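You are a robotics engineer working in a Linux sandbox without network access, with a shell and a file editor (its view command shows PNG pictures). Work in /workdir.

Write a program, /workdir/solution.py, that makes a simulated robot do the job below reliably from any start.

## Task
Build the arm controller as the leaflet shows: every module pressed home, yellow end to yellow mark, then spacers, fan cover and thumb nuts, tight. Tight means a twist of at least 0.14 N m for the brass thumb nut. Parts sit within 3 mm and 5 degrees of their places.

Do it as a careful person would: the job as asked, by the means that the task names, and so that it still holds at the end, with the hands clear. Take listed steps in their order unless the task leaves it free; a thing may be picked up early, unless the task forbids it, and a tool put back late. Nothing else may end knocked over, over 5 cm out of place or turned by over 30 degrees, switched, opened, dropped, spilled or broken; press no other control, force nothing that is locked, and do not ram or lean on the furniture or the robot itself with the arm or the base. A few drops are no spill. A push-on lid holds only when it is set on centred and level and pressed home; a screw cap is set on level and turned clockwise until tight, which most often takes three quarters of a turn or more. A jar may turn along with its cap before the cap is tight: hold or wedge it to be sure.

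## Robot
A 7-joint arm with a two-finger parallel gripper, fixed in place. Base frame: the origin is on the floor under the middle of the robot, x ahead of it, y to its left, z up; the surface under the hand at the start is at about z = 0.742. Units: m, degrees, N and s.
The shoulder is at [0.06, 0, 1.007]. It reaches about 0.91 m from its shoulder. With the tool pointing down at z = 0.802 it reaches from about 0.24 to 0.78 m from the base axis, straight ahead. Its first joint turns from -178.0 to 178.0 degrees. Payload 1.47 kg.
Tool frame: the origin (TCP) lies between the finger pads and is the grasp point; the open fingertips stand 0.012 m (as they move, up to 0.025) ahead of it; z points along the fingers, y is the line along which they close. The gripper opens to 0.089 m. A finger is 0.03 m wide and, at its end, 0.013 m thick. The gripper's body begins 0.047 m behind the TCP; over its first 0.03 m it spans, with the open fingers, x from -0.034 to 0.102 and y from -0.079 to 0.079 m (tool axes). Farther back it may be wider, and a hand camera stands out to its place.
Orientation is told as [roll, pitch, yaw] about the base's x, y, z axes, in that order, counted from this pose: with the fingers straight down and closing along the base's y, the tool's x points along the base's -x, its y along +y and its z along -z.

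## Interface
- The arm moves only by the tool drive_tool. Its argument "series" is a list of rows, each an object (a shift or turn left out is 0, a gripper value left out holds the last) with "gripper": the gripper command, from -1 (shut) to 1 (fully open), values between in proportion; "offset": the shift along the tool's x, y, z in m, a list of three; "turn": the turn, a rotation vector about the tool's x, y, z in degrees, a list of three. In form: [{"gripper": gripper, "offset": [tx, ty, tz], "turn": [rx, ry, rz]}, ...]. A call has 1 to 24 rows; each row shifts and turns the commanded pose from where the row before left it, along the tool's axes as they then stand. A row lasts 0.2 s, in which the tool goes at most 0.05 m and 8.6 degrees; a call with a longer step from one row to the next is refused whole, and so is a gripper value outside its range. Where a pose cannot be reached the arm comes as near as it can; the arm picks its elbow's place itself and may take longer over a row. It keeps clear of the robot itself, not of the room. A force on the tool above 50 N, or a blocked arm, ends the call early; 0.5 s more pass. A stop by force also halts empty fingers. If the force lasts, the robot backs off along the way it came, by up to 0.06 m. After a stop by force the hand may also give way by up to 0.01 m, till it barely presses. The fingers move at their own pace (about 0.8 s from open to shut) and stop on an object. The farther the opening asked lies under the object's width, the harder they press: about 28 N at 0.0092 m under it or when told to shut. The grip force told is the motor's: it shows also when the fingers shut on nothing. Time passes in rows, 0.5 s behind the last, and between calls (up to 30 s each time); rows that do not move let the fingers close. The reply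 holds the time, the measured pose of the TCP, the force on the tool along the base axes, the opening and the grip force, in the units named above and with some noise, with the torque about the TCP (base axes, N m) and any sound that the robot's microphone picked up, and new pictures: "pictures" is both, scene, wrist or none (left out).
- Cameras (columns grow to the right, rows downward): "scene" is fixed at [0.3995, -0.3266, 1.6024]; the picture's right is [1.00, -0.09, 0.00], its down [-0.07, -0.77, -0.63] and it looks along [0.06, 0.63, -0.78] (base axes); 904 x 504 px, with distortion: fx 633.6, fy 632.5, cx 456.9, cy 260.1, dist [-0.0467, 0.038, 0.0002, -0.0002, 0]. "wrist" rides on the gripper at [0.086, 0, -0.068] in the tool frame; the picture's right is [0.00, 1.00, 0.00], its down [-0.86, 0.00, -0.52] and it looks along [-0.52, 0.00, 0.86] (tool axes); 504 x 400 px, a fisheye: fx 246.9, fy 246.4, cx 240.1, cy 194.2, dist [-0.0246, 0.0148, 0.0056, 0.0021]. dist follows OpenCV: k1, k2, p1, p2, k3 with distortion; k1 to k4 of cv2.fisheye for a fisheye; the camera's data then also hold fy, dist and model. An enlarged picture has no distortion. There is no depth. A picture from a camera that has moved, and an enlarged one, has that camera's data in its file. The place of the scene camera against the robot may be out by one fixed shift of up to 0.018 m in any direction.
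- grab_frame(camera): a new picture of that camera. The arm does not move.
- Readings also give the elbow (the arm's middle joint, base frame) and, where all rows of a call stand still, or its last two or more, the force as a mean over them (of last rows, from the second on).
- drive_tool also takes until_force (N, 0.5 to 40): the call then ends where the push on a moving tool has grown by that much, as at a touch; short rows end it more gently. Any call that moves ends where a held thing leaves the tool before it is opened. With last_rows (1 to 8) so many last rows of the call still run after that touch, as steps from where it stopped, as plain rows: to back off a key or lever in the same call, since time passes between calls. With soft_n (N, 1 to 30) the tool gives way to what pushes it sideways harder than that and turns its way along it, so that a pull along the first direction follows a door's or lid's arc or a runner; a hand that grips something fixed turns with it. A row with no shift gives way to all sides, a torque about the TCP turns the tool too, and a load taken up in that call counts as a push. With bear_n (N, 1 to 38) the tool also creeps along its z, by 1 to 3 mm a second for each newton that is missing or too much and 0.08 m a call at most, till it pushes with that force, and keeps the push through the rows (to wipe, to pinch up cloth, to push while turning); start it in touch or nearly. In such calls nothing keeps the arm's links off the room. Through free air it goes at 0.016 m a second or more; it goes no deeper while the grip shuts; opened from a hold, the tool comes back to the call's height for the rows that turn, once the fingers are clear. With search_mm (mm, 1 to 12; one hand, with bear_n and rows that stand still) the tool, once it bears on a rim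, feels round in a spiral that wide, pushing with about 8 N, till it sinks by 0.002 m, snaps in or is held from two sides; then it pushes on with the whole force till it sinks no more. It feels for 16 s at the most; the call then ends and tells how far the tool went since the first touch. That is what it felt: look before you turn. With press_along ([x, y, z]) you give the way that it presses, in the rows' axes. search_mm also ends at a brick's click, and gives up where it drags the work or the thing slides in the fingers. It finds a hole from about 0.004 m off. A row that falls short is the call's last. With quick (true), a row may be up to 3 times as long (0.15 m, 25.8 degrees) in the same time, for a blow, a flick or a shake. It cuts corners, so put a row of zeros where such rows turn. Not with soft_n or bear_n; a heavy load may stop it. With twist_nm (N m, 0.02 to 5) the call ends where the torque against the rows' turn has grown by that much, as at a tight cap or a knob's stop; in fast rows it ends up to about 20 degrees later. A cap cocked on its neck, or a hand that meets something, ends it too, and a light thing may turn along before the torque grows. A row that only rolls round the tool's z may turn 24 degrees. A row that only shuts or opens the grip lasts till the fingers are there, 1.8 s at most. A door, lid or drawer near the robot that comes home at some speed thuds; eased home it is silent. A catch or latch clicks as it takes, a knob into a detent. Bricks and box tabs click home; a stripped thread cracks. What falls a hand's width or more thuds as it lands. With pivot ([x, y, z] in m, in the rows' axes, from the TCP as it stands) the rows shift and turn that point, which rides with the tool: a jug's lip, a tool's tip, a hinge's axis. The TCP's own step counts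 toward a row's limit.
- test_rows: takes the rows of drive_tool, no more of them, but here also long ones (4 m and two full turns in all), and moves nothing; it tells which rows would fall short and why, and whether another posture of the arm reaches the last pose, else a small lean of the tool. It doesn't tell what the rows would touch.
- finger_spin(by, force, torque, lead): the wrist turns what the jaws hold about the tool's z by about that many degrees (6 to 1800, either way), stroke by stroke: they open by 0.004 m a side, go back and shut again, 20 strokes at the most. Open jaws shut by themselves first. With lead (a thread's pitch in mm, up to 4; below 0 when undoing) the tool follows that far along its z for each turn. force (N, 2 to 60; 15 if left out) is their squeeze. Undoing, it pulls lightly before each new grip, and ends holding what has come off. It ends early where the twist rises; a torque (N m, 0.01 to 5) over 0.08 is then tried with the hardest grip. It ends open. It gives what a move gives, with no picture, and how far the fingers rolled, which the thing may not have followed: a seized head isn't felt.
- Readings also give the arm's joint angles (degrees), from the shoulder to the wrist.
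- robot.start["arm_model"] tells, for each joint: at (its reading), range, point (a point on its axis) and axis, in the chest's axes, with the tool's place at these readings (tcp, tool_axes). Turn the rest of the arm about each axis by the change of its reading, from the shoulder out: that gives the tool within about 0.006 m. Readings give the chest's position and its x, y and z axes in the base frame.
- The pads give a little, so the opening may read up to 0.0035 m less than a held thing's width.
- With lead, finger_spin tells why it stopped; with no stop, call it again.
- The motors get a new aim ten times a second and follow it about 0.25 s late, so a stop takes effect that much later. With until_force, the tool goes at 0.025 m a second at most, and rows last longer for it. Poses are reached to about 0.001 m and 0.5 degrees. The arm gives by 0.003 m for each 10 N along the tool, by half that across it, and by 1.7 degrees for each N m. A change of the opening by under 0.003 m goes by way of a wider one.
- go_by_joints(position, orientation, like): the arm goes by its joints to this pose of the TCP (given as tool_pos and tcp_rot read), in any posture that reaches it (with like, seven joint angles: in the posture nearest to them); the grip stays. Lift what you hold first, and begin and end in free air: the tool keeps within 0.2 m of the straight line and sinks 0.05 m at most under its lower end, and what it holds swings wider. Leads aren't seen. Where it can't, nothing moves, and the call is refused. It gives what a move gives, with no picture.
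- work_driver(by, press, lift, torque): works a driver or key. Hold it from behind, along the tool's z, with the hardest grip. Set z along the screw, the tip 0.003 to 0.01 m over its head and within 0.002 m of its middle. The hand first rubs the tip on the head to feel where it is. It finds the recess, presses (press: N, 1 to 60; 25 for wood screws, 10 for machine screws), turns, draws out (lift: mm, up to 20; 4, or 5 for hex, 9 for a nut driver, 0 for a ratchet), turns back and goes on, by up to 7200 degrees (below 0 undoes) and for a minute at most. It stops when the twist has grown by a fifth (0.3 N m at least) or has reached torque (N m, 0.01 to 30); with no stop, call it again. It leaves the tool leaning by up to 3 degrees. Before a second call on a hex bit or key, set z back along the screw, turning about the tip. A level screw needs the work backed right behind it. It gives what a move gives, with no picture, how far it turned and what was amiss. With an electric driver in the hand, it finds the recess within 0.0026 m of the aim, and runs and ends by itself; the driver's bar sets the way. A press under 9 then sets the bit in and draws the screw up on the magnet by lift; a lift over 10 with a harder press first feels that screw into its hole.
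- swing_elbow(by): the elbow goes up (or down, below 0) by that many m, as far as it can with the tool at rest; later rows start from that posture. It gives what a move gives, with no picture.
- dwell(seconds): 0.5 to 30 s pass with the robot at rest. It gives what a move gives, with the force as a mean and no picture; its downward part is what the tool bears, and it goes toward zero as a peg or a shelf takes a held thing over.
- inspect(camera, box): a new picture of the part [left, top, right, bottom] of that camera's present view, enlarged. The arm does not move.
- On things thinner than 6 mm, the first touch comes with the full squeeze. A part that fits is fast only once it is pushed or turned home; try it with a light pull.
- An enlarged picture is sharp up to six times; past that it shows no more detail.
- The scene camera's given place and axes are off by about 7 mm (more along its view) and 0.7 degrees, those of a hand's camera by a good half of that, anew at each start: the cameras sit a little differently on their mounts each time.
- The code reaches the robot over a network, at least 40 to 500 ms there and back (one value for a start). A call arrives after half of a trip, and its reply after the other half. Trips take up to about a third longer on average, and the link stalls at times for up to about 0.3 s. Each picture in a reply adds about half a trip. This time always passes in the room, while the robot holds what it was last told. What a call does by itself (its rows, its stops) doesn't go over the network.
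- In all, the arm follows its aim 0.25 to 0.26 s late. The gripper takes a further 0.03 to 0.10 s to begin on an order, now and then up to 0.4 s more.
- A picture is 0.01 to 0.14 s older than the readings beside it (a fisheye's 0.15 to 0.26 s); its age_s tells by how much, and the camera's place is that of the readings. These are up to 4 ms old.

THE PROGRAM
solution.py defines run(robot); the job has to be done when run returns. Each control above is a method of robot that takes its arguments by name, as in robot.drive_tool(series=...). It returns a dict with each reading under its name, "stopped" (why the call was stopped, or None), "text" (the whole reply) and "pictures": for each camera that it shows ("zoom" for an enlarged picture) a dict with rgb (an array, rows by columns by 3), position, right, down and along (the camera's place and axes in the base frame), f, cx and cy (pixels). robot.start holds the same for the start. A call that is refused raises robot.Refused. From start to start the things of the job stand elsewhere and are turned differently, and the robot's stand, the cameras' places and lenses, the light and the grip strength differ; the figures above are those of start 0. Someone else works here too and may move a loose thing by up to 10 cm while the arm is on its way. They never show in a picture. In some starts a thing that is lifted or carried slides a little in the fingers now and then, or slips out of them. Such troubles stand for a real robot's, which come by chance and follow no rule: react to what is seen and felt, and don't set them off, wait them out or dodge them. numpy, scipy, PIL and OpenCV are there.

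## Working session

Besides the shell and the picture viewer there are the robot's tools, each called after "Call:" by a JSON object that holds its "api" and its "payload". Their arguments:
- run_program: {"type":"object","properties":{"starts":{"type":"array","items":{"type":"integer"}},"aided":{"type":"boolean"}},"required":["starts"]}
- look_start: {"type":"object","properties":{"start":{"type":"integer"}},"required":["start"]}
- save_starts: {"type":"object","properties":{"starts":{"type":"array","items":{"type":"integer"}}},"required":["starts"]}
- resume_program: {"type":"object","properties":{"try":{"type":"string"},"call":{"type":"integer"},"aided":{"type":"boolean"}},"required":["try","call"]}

Start 0 reads:
t: 0.0
tool_pos: [0.1098, 0.472, 1.092]
tcp_rot: [0.0, 0.0, 0.0]
wrist_force: [-0.1, -0.1, -0.4]
moment: [-0.02, 0.04, 0.0]
finger_gap: 0.0888
gripper_force: 0.0
joint angles: [83.6, -0.6, 0.3, 97.1, 0.0, 83.5, -96.0]
elbow: [0.0633, 0.0494, 1.3029]
chest position: [0.0001, 0.0001, 1.007]
chest axes: [[1.0, 0.0, 0.0], [0.0, 1.0, 0.0], [0.0, 0.0, 1.0]]
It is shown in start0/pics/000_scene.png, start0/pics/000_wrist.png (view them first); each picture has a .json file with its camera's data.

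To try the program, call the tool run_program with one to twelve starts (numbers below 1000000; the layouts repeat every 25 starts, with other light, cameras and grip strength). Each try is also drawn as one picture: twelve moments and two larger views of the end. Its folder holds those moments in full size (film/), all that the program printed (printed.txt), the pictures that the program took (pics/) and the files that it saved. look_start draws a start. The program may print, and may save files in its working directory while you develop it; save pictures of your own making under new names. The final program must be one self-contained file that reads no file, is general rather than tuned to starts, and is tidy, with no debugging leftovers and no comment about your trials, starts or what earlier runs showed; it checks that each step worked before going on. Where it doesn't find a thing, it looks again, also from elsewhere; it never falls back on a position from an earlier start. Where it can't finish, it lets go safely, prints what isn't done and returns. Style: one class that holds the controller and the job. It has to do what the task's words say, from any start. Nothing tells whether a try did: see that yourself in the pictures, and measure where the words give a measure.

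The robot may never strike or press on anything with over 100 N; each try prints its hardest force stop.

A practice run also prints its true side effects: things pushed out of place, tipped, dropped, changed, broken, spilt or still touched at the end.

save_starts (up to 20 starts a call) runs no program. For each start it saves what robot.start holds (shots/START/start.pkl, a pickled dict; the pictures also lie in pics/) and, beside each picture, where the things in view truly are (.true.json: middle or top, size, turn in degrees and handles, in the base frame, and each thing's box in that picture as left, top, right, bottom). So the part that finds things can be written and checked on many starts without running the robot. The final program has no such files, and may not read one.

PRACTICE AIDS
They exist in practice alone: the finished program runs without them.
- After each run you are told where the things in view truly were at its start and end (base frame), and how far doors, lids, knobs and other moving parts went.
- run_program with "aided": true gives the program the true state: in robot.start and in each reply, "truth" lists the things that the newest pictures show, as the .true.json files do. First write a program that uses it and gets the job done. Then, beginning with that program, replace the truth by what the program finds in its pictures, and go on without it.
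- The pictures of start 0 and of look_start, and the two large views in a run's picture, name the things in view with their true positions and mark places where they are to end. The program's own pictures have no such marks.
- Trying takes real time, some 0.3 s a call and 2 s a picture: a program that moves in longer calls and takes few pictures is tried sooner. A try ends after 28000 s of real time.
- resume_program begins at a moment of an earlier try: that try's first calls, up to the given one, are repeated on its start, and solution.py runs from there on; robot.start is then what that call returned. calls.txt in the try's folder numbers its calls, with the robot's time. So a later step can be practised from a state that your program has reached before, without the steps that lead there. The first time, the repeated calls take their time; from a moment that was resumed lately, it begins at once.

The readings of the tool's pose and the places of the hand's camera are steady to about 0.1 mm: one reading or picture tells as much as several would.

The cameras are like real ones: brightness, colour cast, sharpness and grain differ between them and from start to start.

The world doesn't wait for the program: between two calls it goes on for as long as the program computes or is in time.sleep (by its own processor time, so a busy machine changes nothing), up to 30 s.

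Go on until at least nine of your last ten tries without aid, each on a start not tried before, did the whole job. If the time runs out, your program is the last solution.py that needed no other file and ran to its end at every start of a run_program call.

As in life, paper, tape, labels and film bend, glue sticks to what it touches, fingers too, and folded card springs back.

```bash
cd /workdir && ls -laR . | head -50 && cat start0/pics/*.json; nproc; free -g; python3 -c "import numpy, scipy, cv2, PIL; print(numpy.__version__, scipy.__version__, cv2.__version__, PIL.__version__)"; pip list 2>/dev/null
```

```text
.:
total 16
drwxr-xr-x  4 agent agent 4096 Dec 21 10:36 .
drwxr-xr-x 22 root  root  4096 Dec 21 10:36 ..
drwxr-xr-x  2 agent agent 4096 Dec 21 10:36 pics
drwxr-xr-x  3 agent agent 4096 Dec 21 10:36 start0

./pics:
total 8
drwxr-xr-x 2 agent agent 4096 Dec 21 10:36 .
drwxr-xr-x 4 agent agent 4096 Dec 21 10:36 ..

./start0:
total 12
drwxr-xr-x 3 agent agent 4096 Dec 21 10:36 .
drwxr-xr-x 4 agent agent 4096 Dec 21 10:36 ..
drwxr-xr-x 2 agent agent 4096 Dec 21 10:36 pics

./start0/pics:
total 936
drwxr-xr-x 2 agent agent   4096 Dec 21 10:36 .
drwxr-xr-x 3 agent agent   4096 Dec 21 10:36 ..
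-rw-r--r-- 1 agent agent    277 Jan  1  1970 000_scene.json
-rw-r--r-- 1 agent agent 630515 Jan  1  1970 000_scene.png
-rw-r--r-- 1 agent agent    273 Jan  1  1970 000_wrist.json
-rw-r--r-- 1 agent agent 307332 Jan  1  1970 000_wrist.png
{"position": [0.3995, -0.3266, 1.6024], "right": [0.9959, -0.0909, 0.0], "down": [-0.0706, -0.7731, -0.6303], "along": [0.0573, 0.6277, -0.7763], "f": 633.6, "cx": 456.9, "cy": 260.1, "fy": 632.5, "dist": [-0.0467, 0.038, 0.0002, -0.0002, 0], "model": "radial", "age_s": 0.032}{"position": [0.0224, 0.4722, 1.1595], "right": [-0.0004, 1.0, -0.0005], "down": [0.8557, 0.0006, 0.5174], "along": [0.5174, -0.0002, -0.8557], "f": 246.9, "cx": 240.1, "cy": 194.2, "fy": 246.4, "dist": [-0.0246, 0.0148, 0.0056, 0.0021], "model": "fisheye", "age_s": 0.228}2
               total        used        free      shared  buff/cache   available
Mem:               3           0           3           0           0           3
Swap:              0           0           0
2.3.5 1.16.1 4.12.0 12.3.0
```

View /workdir/start0/pics/000_scene.png

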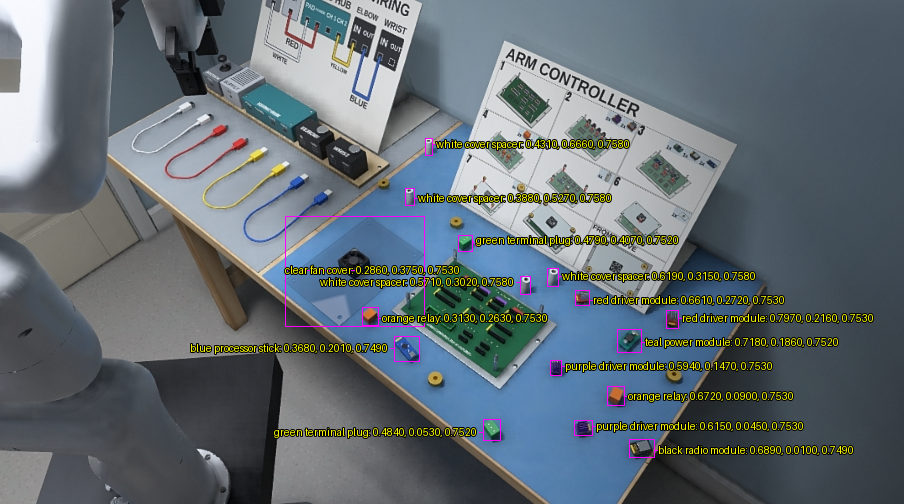

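View /workdir/start0/pics/000_wrist.png

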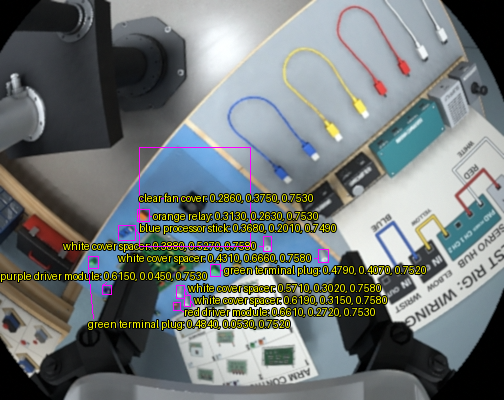

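Call:
{"api": "save_starts", "payload": {"starts": [0,1,2,3,4,5,6,7,8,9,10,11,12]}}

```text
shots/0: start.pkl, pics/000_scene.true.json, pics/000_wrist.true.json
shots/1: start.pkl, pics/000_scene.true.json, pics/000_wrist.true.json
shots/2: start.pkl, pics/000_scene.true.json, pics/000_wrist.true.json
shots/3: start.pkl, pics/000_scene.true.json, pics/000_wrist.true.json
shots/4: start.pkl, pics/000_scene.true.json, pics/000_wrist.true.json
shots/5: start.pkl, pics/000_scene.true.json, pics/000_wrist.true.json
shots/6: start.pkl, pics/000_scene.true.json, pics/000_wrist.true.json
shots/7: start.pkl, pics/000_scene.true.json, pics/000_wrist.true.json
shots/8: start.pkl, pics/000_scene.true.json, pics/000_wrist.true.json
shots/9: start.pkl, pics/000_scene.true.json, pics/000_wrist.true.json
shots/10: start.pkl, pics/000_scene.true.json, pics/000_wrist.true.json
shots/11: start.pkl, pics/000_scene.true.json, pics/000_wrist.true.json
shots/12: start.pkl, pics/000_scene.true.json, pics/000_wrist.true.json
```

Call:
{"api": "look_start", "payload": {"start": 1}}

```text
t: 0.0
tool_pos: [0.305, 0.4042, 1.06]
tcp_rot: [0.0, 0.0, 0.0]
wrist_force: [0.0, -0.2, 0.0]
moment: [0.0, -0.01, 0.02]
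finger_gap: 0.0891
gripper_force: 0.1
joint angles: [58.2, -1.3, 0.6, 103.1, 0.0, 78.2, -121.3]
elbow: [0.0859, 0.0351, 1.3016]
chest position: [-0.0001, 0.0, 1.007]
chest axes: [[1.0, 0.0002, 0.0], [-0.0002, 1.0, 0.0], [0.0, 0.0, 1.0]]
pictures: runs/002_start1/pics/000_scene.png, runs/002_start1/pics/000_wrist.png
```

```bash
cd /workdir && cat shots/0/pics/000_scene.true.json; echo; python3 -c "
import pickle
s=pickle.load(open('shots/0/start.pkl','rb'))
for k,v in s.items():
    if k=='pictures':
        for c,p in v.items():
            print(c,{a:(b.shape if hasattr(b,'shape') and b.ndim==3 else b) for a,b in p.items()})
    else: print(k,v)
"; ls -R runs shots/0
```

```text
{"time_s": 0.0, "things": [{"name": "white cover spacer", "centre": [0.571, 0.302, 0.758], "size": [0.014, 0.013, 0.032], "yaw": 101.0, "tilt": 0, "foot_top_z": [0.742, 0.774], "box": [520, 276, 530, 294]}, {"name": "white cover spacer", "centre": [0.388, 0.527, 0.758], "size": [0.014, 0.013, 0.032], "yaw": 164.0, "tilt": 0, "foot_top_z": [0.742, 0.774], "box": [405, 188, 414, 205]}, {"name": "white cover spacer", "centre": [0.619, 0.315, 0.758], "size": [0.014, 0.013, 0.032], "yaw": -155.0, "tilt": 0, "foot_top_z": [0.742, 0.774], "box": [547, 268, 558, 286]}, {"name": "white cover spacer", "centre": [0.431, 0.666, 0.758], "size": [0.014, 0.013, 0.032], "yaw": -51.0, "tilt": 0, "foot_top_z": [0.742, 0.774], "box": [425, 138, 432, 155]}, {"name": "clear fan cover", "centre": [0.286, 0.375, 0.753], "size": [0.2, 0.14, 0.023], "yaw": 44.0, "tilt": 0, "foot_top_z": [0.742, 0.765], "box": [285, 216, 424, 326]}, {"name": "red driver module", "centre": [0.661, 0.272, 0.753], "size": [0.021, 0.016, 0.022], "yaw": 0.0, "tilt": 0, "foot_top_z": [0.742, 0.764], "box": [575, 290, 589, 305]}, {"name": "purple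 driver module", "centre": [0.594, 0.147, 0.753], "size": [0.021, 0.016, 0.022], "yaw": -98.0, "tilt": 0, "foot_top_z": [0.742, 0.764], "box": [550, 360, 561, 375]}, {"name": "purple driver module", "centre": [0.615, 0.045, 0.753], "size": [0.021, 0.016, 0.022], "yaw": -176.0, "tilt": 0, "foot_top_z": [0.742, 0.764], "box": [574, 420, 592, 435]}, {"name": "red driver module", "centre": [0.797, 0.216, 0.753], "size": [0.021, 0.016, 0.022], "yaw": 71.0, "tilt": 0, "foot_top_z": [0.742, 0.764], "box": [666, 310, 678, 328]}, {"name": "blue processor stick", "centre": [0.368, 0.201, 0.749], "size": [0.043, 0.018, 0.014], "yaw": -57.0, "tilt": 0, "foot_top_z": [0.742, 0.756], "box": [394, 336, 419, 361]}, {"name": "black radio module", "centre": [0.689, 0.01, 0.749], "size": [0.029, 0.019, 0.014], "yaw": 8.0, "tilt": 0, "foot_top_z": [0.742, 0.756], "box": [629, 439, 654, 457]}, {"name": "teal power module", "centre": [0.718, 0.186, 0.752], "size": [0.036, 0.02, 0.019], "yaw": -141.0, "tilt": 0, "foot_top_z": [0.742, 0.761], "box": [617, 329, 641, 352]}, {"name": "orange relay", "centre": [0.313, 0.263, 0.753], "size": [0.019, 0.016, 0.022], "yaw": -139.0, "tilt": 0, "foot_top_z": [0.742, 0.763], "box": [362, 307, 378, 325]}, {"name": "orange relay", "centre": [0.672, 0.09, 0.753], "size": [0.019, 0.016, 0.022], "yaw": -127.0, "tilt": 0, "foot_top_z": [0.742, 0.763], "box": [607, 386, 624, 405]}, {"name": "green terminal plug", "centre": [0.479, 0.407, 0.752], "size": [0.021, 0.015, 0.021], "yaw": 36.0, "tilt": 0, "foot_top_z": [0.742, 0.763], "box": [458, 235, 472, 251]}, {"name": "green terminal plug", "centre": [0.484, 0.053, 0.752], "size": [0.021, 0.015, 0.021], "yaw": -63.0, "tilt": 0, "foot_top_z": [0.742, 0.763], "box": [483, 419, 500, 440]}]}
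stopped None
text t: 0.0
tool_pos: [0.1098, 0.472, 1.092]
tcp_rot: [0.0, 0.0, 0.0]
wrist_force: [-0.1, -0.1, -0.4]
moment: [-0.02, 0.04, 0.0]
finger_gap: 0.0888
gripper_force: 0.0
joint angles: [83.6, -0.6, 0.3, 97.1, 0.0, 83.5, -96.0]
elbow: [0.0633, 0.0494, 1.3029]
chest position: [0.0001, 0.0001, 1.007]
chest axes: [[1.0, 0.0, 0.0], [0.0, 1.0, 0.0], [0.0, 0.0, 1.0]]
t 0.0
tool_pos [0.1098, 0.472, 1.092]
tcp_rot [0.0, 0.0, 0.0]
wrist_force [-0.1, -0.1, -0.4]
moment [-0.02, 0.04, 0.0]
finger_gap 0.0888
gripper_force 0.0
joint angles [83.6, -0.6, 0.3, 97.1, 0.0, 83.5, -96.0]
elbow [0.0633, 0.0494, 1.3029]
chest position [0.0001, 0.0001, 1.007]
chest axes [[1.0, 0.0, 0.0], [0.0, 1.0, 0.0], [0.0, 0.0, 1.0]]
scene {'position': array([ 0.3995, -0.3266,  1.6024]), 'right': array([ 0.9959, -0.0909,  0.    ]), 'down': array([-0.0706, -0.7731, -0.6303]), 'along': array([ 0.0573,  0.6277, -0.7763]), 'f': 633.6, 'cx': 456.9, 'cy': 260.1, 'fy': 632.5, 'dist': array([-0.0467,  0.038 ,  0.0002, -0.0002,  0.    ]), 'model': 'radial', 'age_s': 0.032, 'rgb': (504, 904, 3)}
wrist {'position': array([0.0224, 0.4722, 1.1595]), 'right': array([-4.e-04,  1.e+00, -5.e-04]), 'down': array([8.557e-01, 6.000e-04, 5.174e-01]), 'along': array([ 5.174e-01, -2.000e-04, -8.557e-01]), 'f': 246.9, 'cx': 240.1, 'cy': 194.2, 'fy': 246.4, 'dist': array([-0.0246,  0.0148,  0.0056,  0.0021]), 'model': 'fisheye', 'age_s': 0.228, 'rgb': (400, 504, 3)}
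arm_model {'at': [83.64, -0.58, 0.34, 97.09, 0.0, 83.49, -96.02], 'range': [[-175.0, 175.0], [-116.0, 118.0], [-175.0, 175.0], [-3.0, 181.0], [-175.0, 175.0], [-95.0, 178.0], [-175.0, 175.0]], 'point': [[0.06, 0.0, 0.0], [0.06, 0.0, 0.0], [0.0597, -0.0029, 0.293], [0.0652, 0.0493, 0.2935], [0.1018, 0.3964, 0.3317], [0.1018, 0.3964, 0.3317], [0.1097, 0.472, 0.2347]], 'axis': [[0.0, 0.0, 1.0], [-0.9939, 0.1107, 0.0], [-0.0011, -0.01, 1.0], [-0.9945, 0.1048, -0.0001], [0.1041, 0.9881, -0.1134], [-0.9945, 0.1048, 0.0], [0.0, 0.0, -1.0]], 'slides': [False, False, False, False, False, False, False], 'tcp': [0.1097, 0.472, 0.0849], 'tool_axes': [[-1.0, 0.0, 0.0], [0.0, 1.0, 0.0], [0.0, 0.0, -1.0]]}
runs:
002_start1

runs/002_start1:
pics

runs/002_start1/pics:
000_scene.json
000_scene.png
000_wrist.json
000_wrist.png

shots/0:
pics
start.pkl

shots/0/pics:
000_scene.json
000_scene.png
000_scene.true.json
000_wrist.json
000_wrist.png
000_wrist.true.json
```

View /workdir/runs/002_start1/pics/000_scene.png

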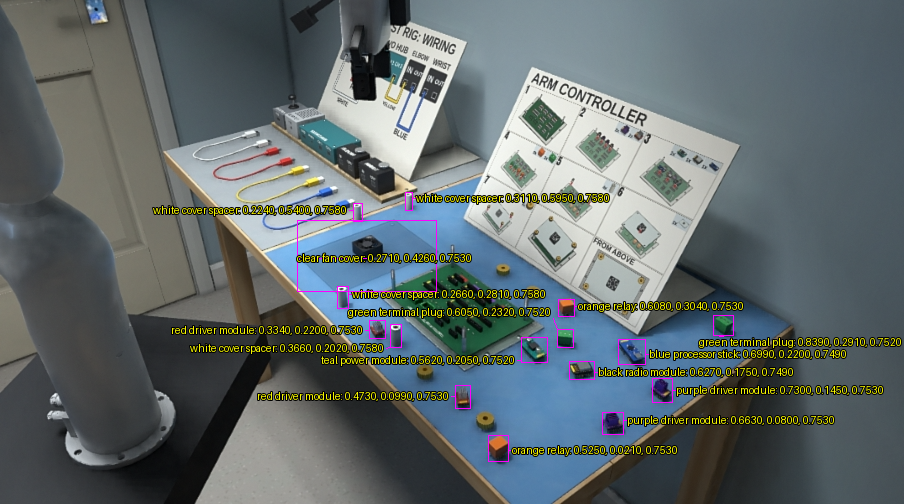

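```bash
cd /workdir && cat > solution.py <<'EOF'
import numpy as np, cv2, pickle
def run(robot):
    print(robot.start.get('truth'))
    print([m for m in dir(robot) if not m.startswith('_')])
    r = robot.inspect(camera='scene', box=[450,50,750,340])
    print(r['text']); print({k:(v if k!='rgb' else v.shape) for k,v in r['pictures']['zoom'].items()})
    for b in ([500,85,590,160],[565,105,655,180],[630,130,730,210],[490,135,580,205],[540,160,630,225],[600,190,700,270],[460,180,540,245],[515,210,605,280],[570,240,670,320],[390,240,550,380]):
        r = robot.inspect(camera='scene', box=b)
        print(r['text']); print({k:(v if k!='rgb' else v.shape) for k,v in r['pictures']['zoom'].items()})
EOF
```

```text
(no output)
```

Call:
{"api": "run_program", "payload": {"starts": [1], "aided": true}}

```text
start 1: the program ran to its end; ended at 2 s after 11 calls; force stops 0; side effects: none; picture: runs/003_start1/film.png
truly, at the start (base frame, m): white cover spacer middle [0.366, 0.202, 0.758], turned -129.0 degrees; white cover spacer middle [0.311, 0.595, 0.758], turned -64.0 degrees; white cover spacer middle [0.266, 0.281, 0.758], turned 71.0 degrees; white cover spacer middle [0.224, 0.54, 0.758], turned -11.0 degrees; clear fan cover middle [0.271, 0.426, 0.753], turned 45.0 degrees; red driver module middle [0.334, 0.22, 0.753], turned -54.0 degrees; purple driver module middle [0.73, 0.145, 0.753], turned 133.0 degrees; purple driver module middle [0.663, 0.08, 0.753], turned -160.0 degrees; red driver module middle [0.473, 0.099, 0.753], turned 104.0 degrees; blue processor stick middle [0.699, 0.22, 0.749], turned -65.0 degrees; black radio module middle [0.627, 0.175, 0.749], turned 19.0 degrees; teal power module middle [0.562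, 0.205, 0.752], turned 127.0 degrees; orange relay middle [0.525, 0.021, 0.753], turned 42.0 degrees; orange relay middle [0.608, 0.304, 0.753], turned 22.0 degrees; green terminal plug middle [0.839, 0.291, 0.752], turned -52.0 degrees; green terminal plug middle [0.605, 0.232, 0.752], turned 177.0 degrees
truly, at the end (base frame, m): white cover spacer middle [0.366, 0.202, 0.758], turned -129.0 degrees; white cover spacer middle [0.311, 0.595, 0.758], turned -64.0 degrees; white cover spacer middle [0.266, 0.281, 0.758], turned 71.0 degrees; white cover spacer middle [0.224, 0.54, 0.758], turned -11.0 degrees; clear fan cover middle [0.271, 0.426, 0.753], turned 45.0 degrees; red driver module middle [0.334, 0.22, 0.753], turned -54.0 degrees; purple driver module middle [0.73, 0.145, 0.753], turned 133.0 degrees; purple driver module middle [0.663, 0.08, 0.753], turned -160.0 degrees; red driver module middle [0.473, 0.099, 0.753], turned 104.0 degrees; blue processor stick middle [0.699, 0.22, 0.749], turned -65.0 degrees; black radio module middle [0.627, 0.175, 0.749], turned 19.0 degrees; teal power module middle [0.562, 0.205, 0.752], turned 127.0 degrees; orange relay middle [0.525, 0.021, 0.753], turned 42.0 degrees; orange relay middle [0.608, 0.304, 0.753], turned 22.0 degrees; green terminal plug middle [0.839, 0.291, 0.752], turned -52.0 degrees; green terminal plug middle [0.605, 0.232, 0.752], turned 177.0 degrees
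96.9, 'cx': -573.2, 'cy': 1042.1, 'age_s': 0.094, 'rgb': (506, 904, 3)}
6.24 times; it has an f, cx and cy of its own
{'position': array([ 0.5397, -0.5001,  1.3765]), 'right': array([0.9925, 0.122 , 0.    ]), 'down': array([ 0.0689, -0.56  , -0.8256]), 'along': array([-0.1007,  0.8194, -0.5642]), 'f': 4118.1, 'cx': -949.6, 'cy': 820.7, 'age_s': 0.065, 'rgb': (506, 904, 3)}
7.18 times; it has an f, cx and cy of its own
{'position': array([ 0.5397, -0.5001,  1.3765]), 'right': array([0.9925, 0.122 , 0.    ]), 'down': array([ 0.0689, -0.56  , -0.8256]), 'along': array([-0.1007,  0.8194, -0.5642]), 'f': 4738.8, 'cx': -110.6, 'cy': 903.3, 'age_s': 0.092, 'rgb': (506, 904, 3)}
7.73 times; it has an f, cx and cy of its own
{'position': array([ 0.5397, -0.5001,  1.3765]), 'right': array([0.9925, 0.122 , 0.    ]), 'down': array([ 0.0689, -0.56  , -0.8256]), 'along': array([-0.1007,  0.8194, -0.5642]), 'f': 5098.6, 'cx': -541.2, 'cy': 778.2, 'age_s': 0.119, 'rgb': (506, 904, 3)}
6.28 times; it has an f, cx and cy of its own
{'position': array([ 0.5397, -0.5001,  1.3765]), 'right': array([0.9925, 0.122 , 0.    ]), 'down': array([ 0.0689, -0.56  , -0.8256]), 'along': array([-0.1007,  0.8194, -0.5642]), 'f': 4144.0, 'cx': -766.7, 'cy': 443.9, 'age_s': 0.08, 'rgb': (506, 904, 3)}
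7.76 times; it has an f, cx and cy of its own
{'position': array([ 0.5397, -0.5001,  1.3765]), 'right': array([0.9925, 0.122 , 0.    ]), 'down': array([ 0.0689, -0.56  , -0.8256]), 'along': array([-0.1007,  0.8194, -0.5642]), 'f': 5118.4, 'cx': 116.8, 'cy': 623.6, 'age_s': 0.107, 'rgb': (506, 904, 3)}
7.20 times; it has an f, cx and cy of its own
{'position': array([ 0.5397, -0.5001,  1.3765]), 'right': array([0.9925, 0.122 , 0.    ]), 'down': array([ 0.0689, -0.56  , -0.8256]), 'along': array([-0.1007,  0.8194, -0.5642]), 'f': 4750.2, 'cx': -291.7, 'cy': 362.5, 'age_s': 0.124, 'rgb': (506, 904, 3)}
6.29 times; it has an f, cx and cy of its own
{'position': array([ 0.5397, -0.5001,  1.3765]), 'right': array([0.9925, 0.122 , 0.    ]), 'down': array([ 0.0689, -0.56  , -0.8256]), 'along': array([-0.1007,  0.8194, -0.5642]), 'f': 4148.3, 'cx': -577.5, 'cy': 127.2, 'age_s': 0.085, 'rgb': (506, 904, 3)}
3.60 times; it has an f, cx and cy of its own
{'position': array([ 0.5397, -0.5001,  1.3765]), 'right': array([0.9925, 0.122 , 0.    ]), 'down': array([ 0.0689, -0.56  , -0.8256]), 'along': array([-0.1007,  0.8194, -0.5642]), 'f': 2378.0, 'cx': 404.5, 'cy': 72.6, 'age_s': 0.102, 'rgb': (506, 904, 3)}
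```

```bash
cd /workdir && ls -R runs/003_start1; head -c 3000 runs/003_start1/printed.txt; cat runs/003_start1/calls.txt
```

```text
runs/003_start1:
calls.txt
film
film.png
pics
printed.txt
solution.py

runs/003_start1/film:
00_0s.png
01_0s.png
02_0s.png
03_0s.png
04_0s.png
05_0s.png
06_2s.png
07_2s.png
08_2s.png
09_2s.png
10_2s.png
11_2s.png

runs/003_start1/pics:
000_scene.json
000_scene.png
000_wrist.json
000_wrist.png
001_zoom.json
001_zoom.png
002_zoom.json
002_zoom.png
003_zoom.json
003_zoom.png
004_zoom.json
004_zoom.png
005_zoom.json
005_zoom.png
006_zoom.json
006_zoom.png
007_zoom.json
007_zoom.png
008_zoom.json
008_zoom.png
009_zoom.json
009_zoom.png
010_zoom.json
010_zoom.png
011_zoom.json
011_zoom.png
[{'name': 'white cover spacer', 'centre': [0.366, 0.202, 0.758], 'size': [0.014, 0.013, 0.032], 'yaw': -129.0, 'tilt': 0, 'foot_top_z': [0.742, 0.774]}, {'name': 'white cover spacer', 'centre': [0.311, 0.595, 0.758], 'size': [0.014, 0.013, 0.032], 'yaw': -64.0, 'tilt': 0, 'foot_top_z': [0.742, 0.774]}, {'name': 'white cover spacer', 'centre': [0.266, 0.281, 0.758], 'size': [0.014, 0.013, 0.032], 'yaw': 71.0, 'tilt': 0, 'foot_top_z': [0.742, 0.774]}, {'name': 'white cover spacer', 'centre': [0.224, 0.54, 0.758], 'size': [0.014, 0.013, 0.032], 'yaw': -11.0, 'tilt': 0, 'foot_top_z': [0.742, 0.774]}, {'name': 'clear fan cover', 'centre': [0.271, 0.426, 0.753], 'size': [0.2, 0.14, 0.023], 'yaw': 45.0, 'tilt': 0, 'foot_top_z': [0.742, 0.765]}, {'name': 'red driver module', 'centre': [0.334, 0.22, 0.753], 'size': [0.021, 0.016, 0.022], 'yaw': -54.0, 'tilt': 0, 'foot_top_z': [0.742, 0.764]}, {'name': 'purple driver module', 'centre': [0.73, 0.145, 0.753], 'size': [0.021, 0.016, 0.022], 'yaw': 133.0, 'tilt': 0, 'foot_top_z': [0.742, 0.764]}, {'name': 'purple driver module',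 'centre': [0.663, 0.08, 0.753], 'size': [0.021, 0.016, 0.022], 'yaw': -160.0, 'tilt': 0, 'foot_top_z': [0.742, 0.764]}, {'name': 'red driver module', 'centre': [0.473, 0.099, 0.753], 'size': [0.021, 0.016, 0.022], 'yaw': 104.0, 'tilt': 0, 'foot_top_z': [0.742, 0.764]}, {'name': 'blue processor stick', 'centre': [0.699, 0.22, 0.749], 'size': [0.043, 0.018, 0.014], 'yaw': -65.0, 'tilt': 0, 'foot_top_z': [0.742, 0.756]}, {'name': 'black radio module', 'centre': [0.627, 0.175, 0.749], 'size': [0.029, 0.019, 0.014], 'yaw': 19.0, 'tilt': 0, 'foot_top_z': [0.742, 0.756]}, {'name': 'teal power module', 'centre': [0.562, 0.205, 0.752], 'size': [0.036, 0.02, 0.019], 'yaw': 127.0, 'tilt': 0, 'foot_top_z': [0.742, 0.761]}, {'name': 'orange relay', 'centre': [0.525, 0.021, 0.753], 'size': [0.019, 0.016, 0.022], 'yaw': 42.0, 'tilt': 0, 'foot_top_z': [0.742, 0.763]}, {'name': 'orange relay', 'centre': [0.608, 0.304, 0.753], 'size': [0.019, 0.016, 0.022], 'yaw': 22.0, 'tilt': 0, 'foot_top_z': [0.742, 0.763]}, {'name': 'green terminal plug', 'centre': [0.839, 0.291, 0.752], 'size': [0.021, 0.015, 0.021], 'yaw': -52.0, 'tilt': 0, 'foot_top_z': [0.742, 0.763]}, {'name': 'green terminal plug', 'centre': [0.605, 0.232, 0.752], 'size': [0.021, 0.015, 0.021], 'yaw': 177.0, 'tilt': 0, 'foot_top_z': [0.742, 0.763]}]
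['Refused', 'start']
1.72 times; it has an f, cx and cy of its own
{'position': array([ 0.5397, -0.5001,  1.3765]), 'right': array([0.9925, 0.122 , 0.    ]), 'down': array([ 0.0689, -0.56  , -0.8256]), 'along': array([-0.1007,  0.8194, -0.5642]), 'f': 1138.1, 'cx': 202.3, 'cy': 367.1, 'age_s': 0.096, 'rgb': (506, 904, 3)}
6.67 times; it has an f, cx and cy of its own
{'position': array([ 0.5397, -0.5001,  1.3765]), 'right': array([0.9925, 0.122 , 0.    ]), 'down': array([ 0.0689, -0.56  , -0.8256]), 'along': array([-0.1007,  0.8194, -0.5642]), 'f': 4401.8, 'cx': -138.4, 'cy': 1176.1, 'age_s': 0.0671 0.1 s inspect
2 0.2 s inspect
3 0.4 s inspect
4 0.6 s inspect
5 0.7 s inspect
6 0.9 s inspect
7 1.1 s inspect
8 1.2 s inspect
9 1.4 s inspect
10 1.5 s inspect
11 1.7 s inspect
```

View /workdir/runs/003_start1/pics/001_zoom.png

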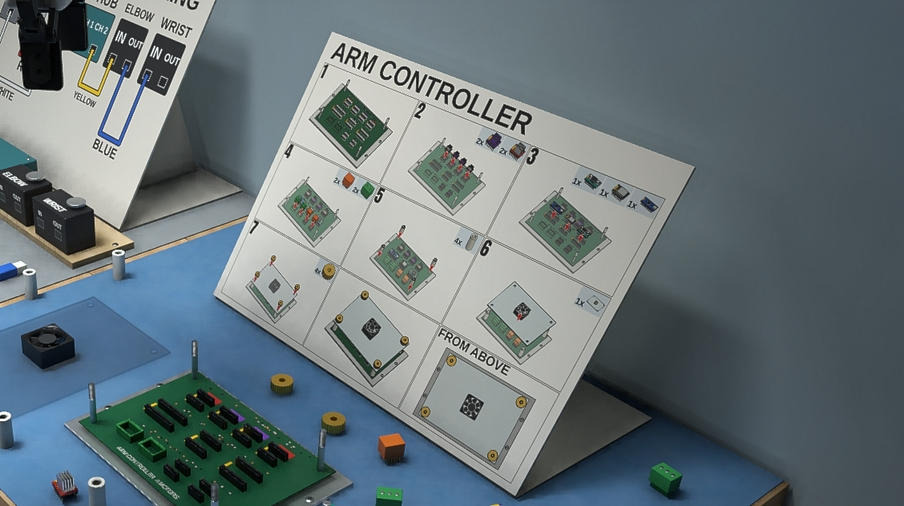

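View /workdir/runs/003_start1/pics/003_zoom.png

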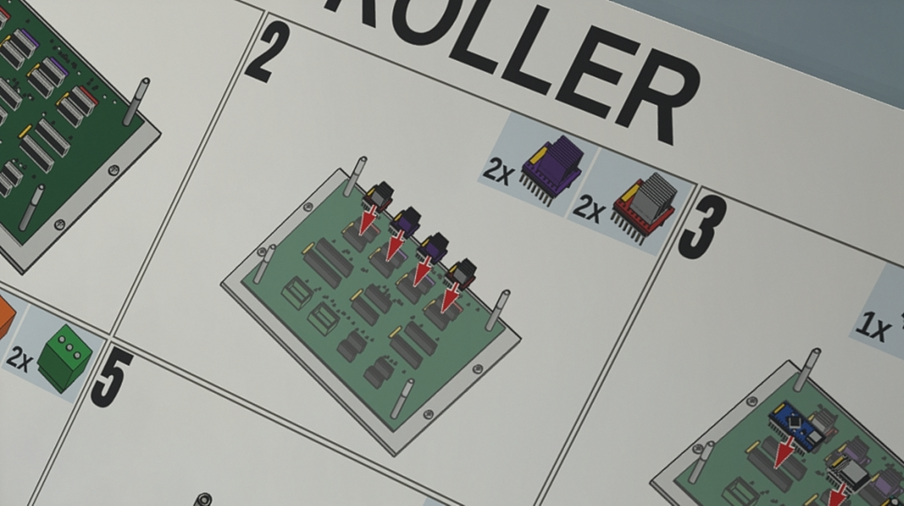

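View /workdir/runs/003_start1/pics/011_zoom.png

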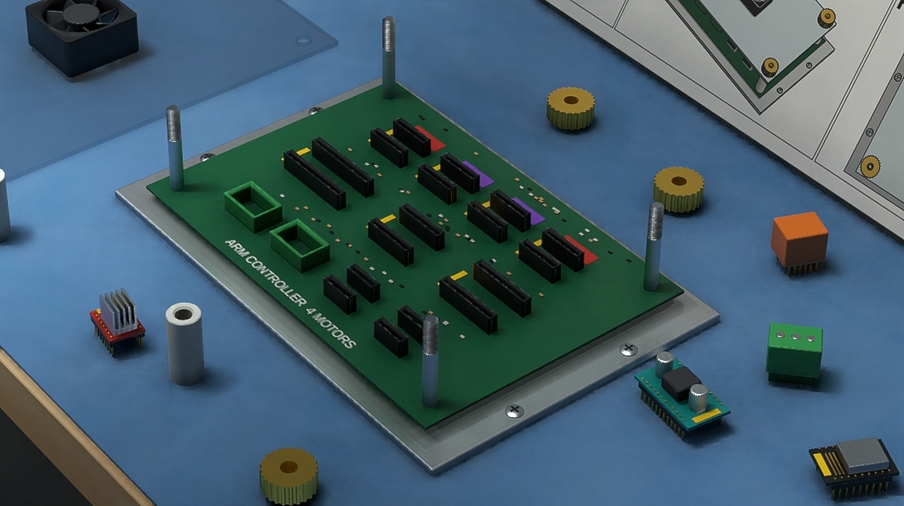

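```bash
cd /workdir && mkdir -p tmp && python3 -c "
import cv2,numpy as np
L=[cv2.imread(f'runs/003_start1/pics/{i:03d}_zoom.png') for i in (4,5,6,7,8,9)]
cv2.imwrite('tmp/a.png',np.vstack([np.hstack(L[0:2]),np.hstack(L[2:4])]))
cv2.imwrite('tmp/b.png',np.vstack([np.hstack(L[4:6]),np.hstack([cv2.imread('runs/003_start1/pics/010_zoom.png'),cv2.imread('runs/003_start1/pics/002_zoom.png')])]))
"
```

```text
(no output)
```

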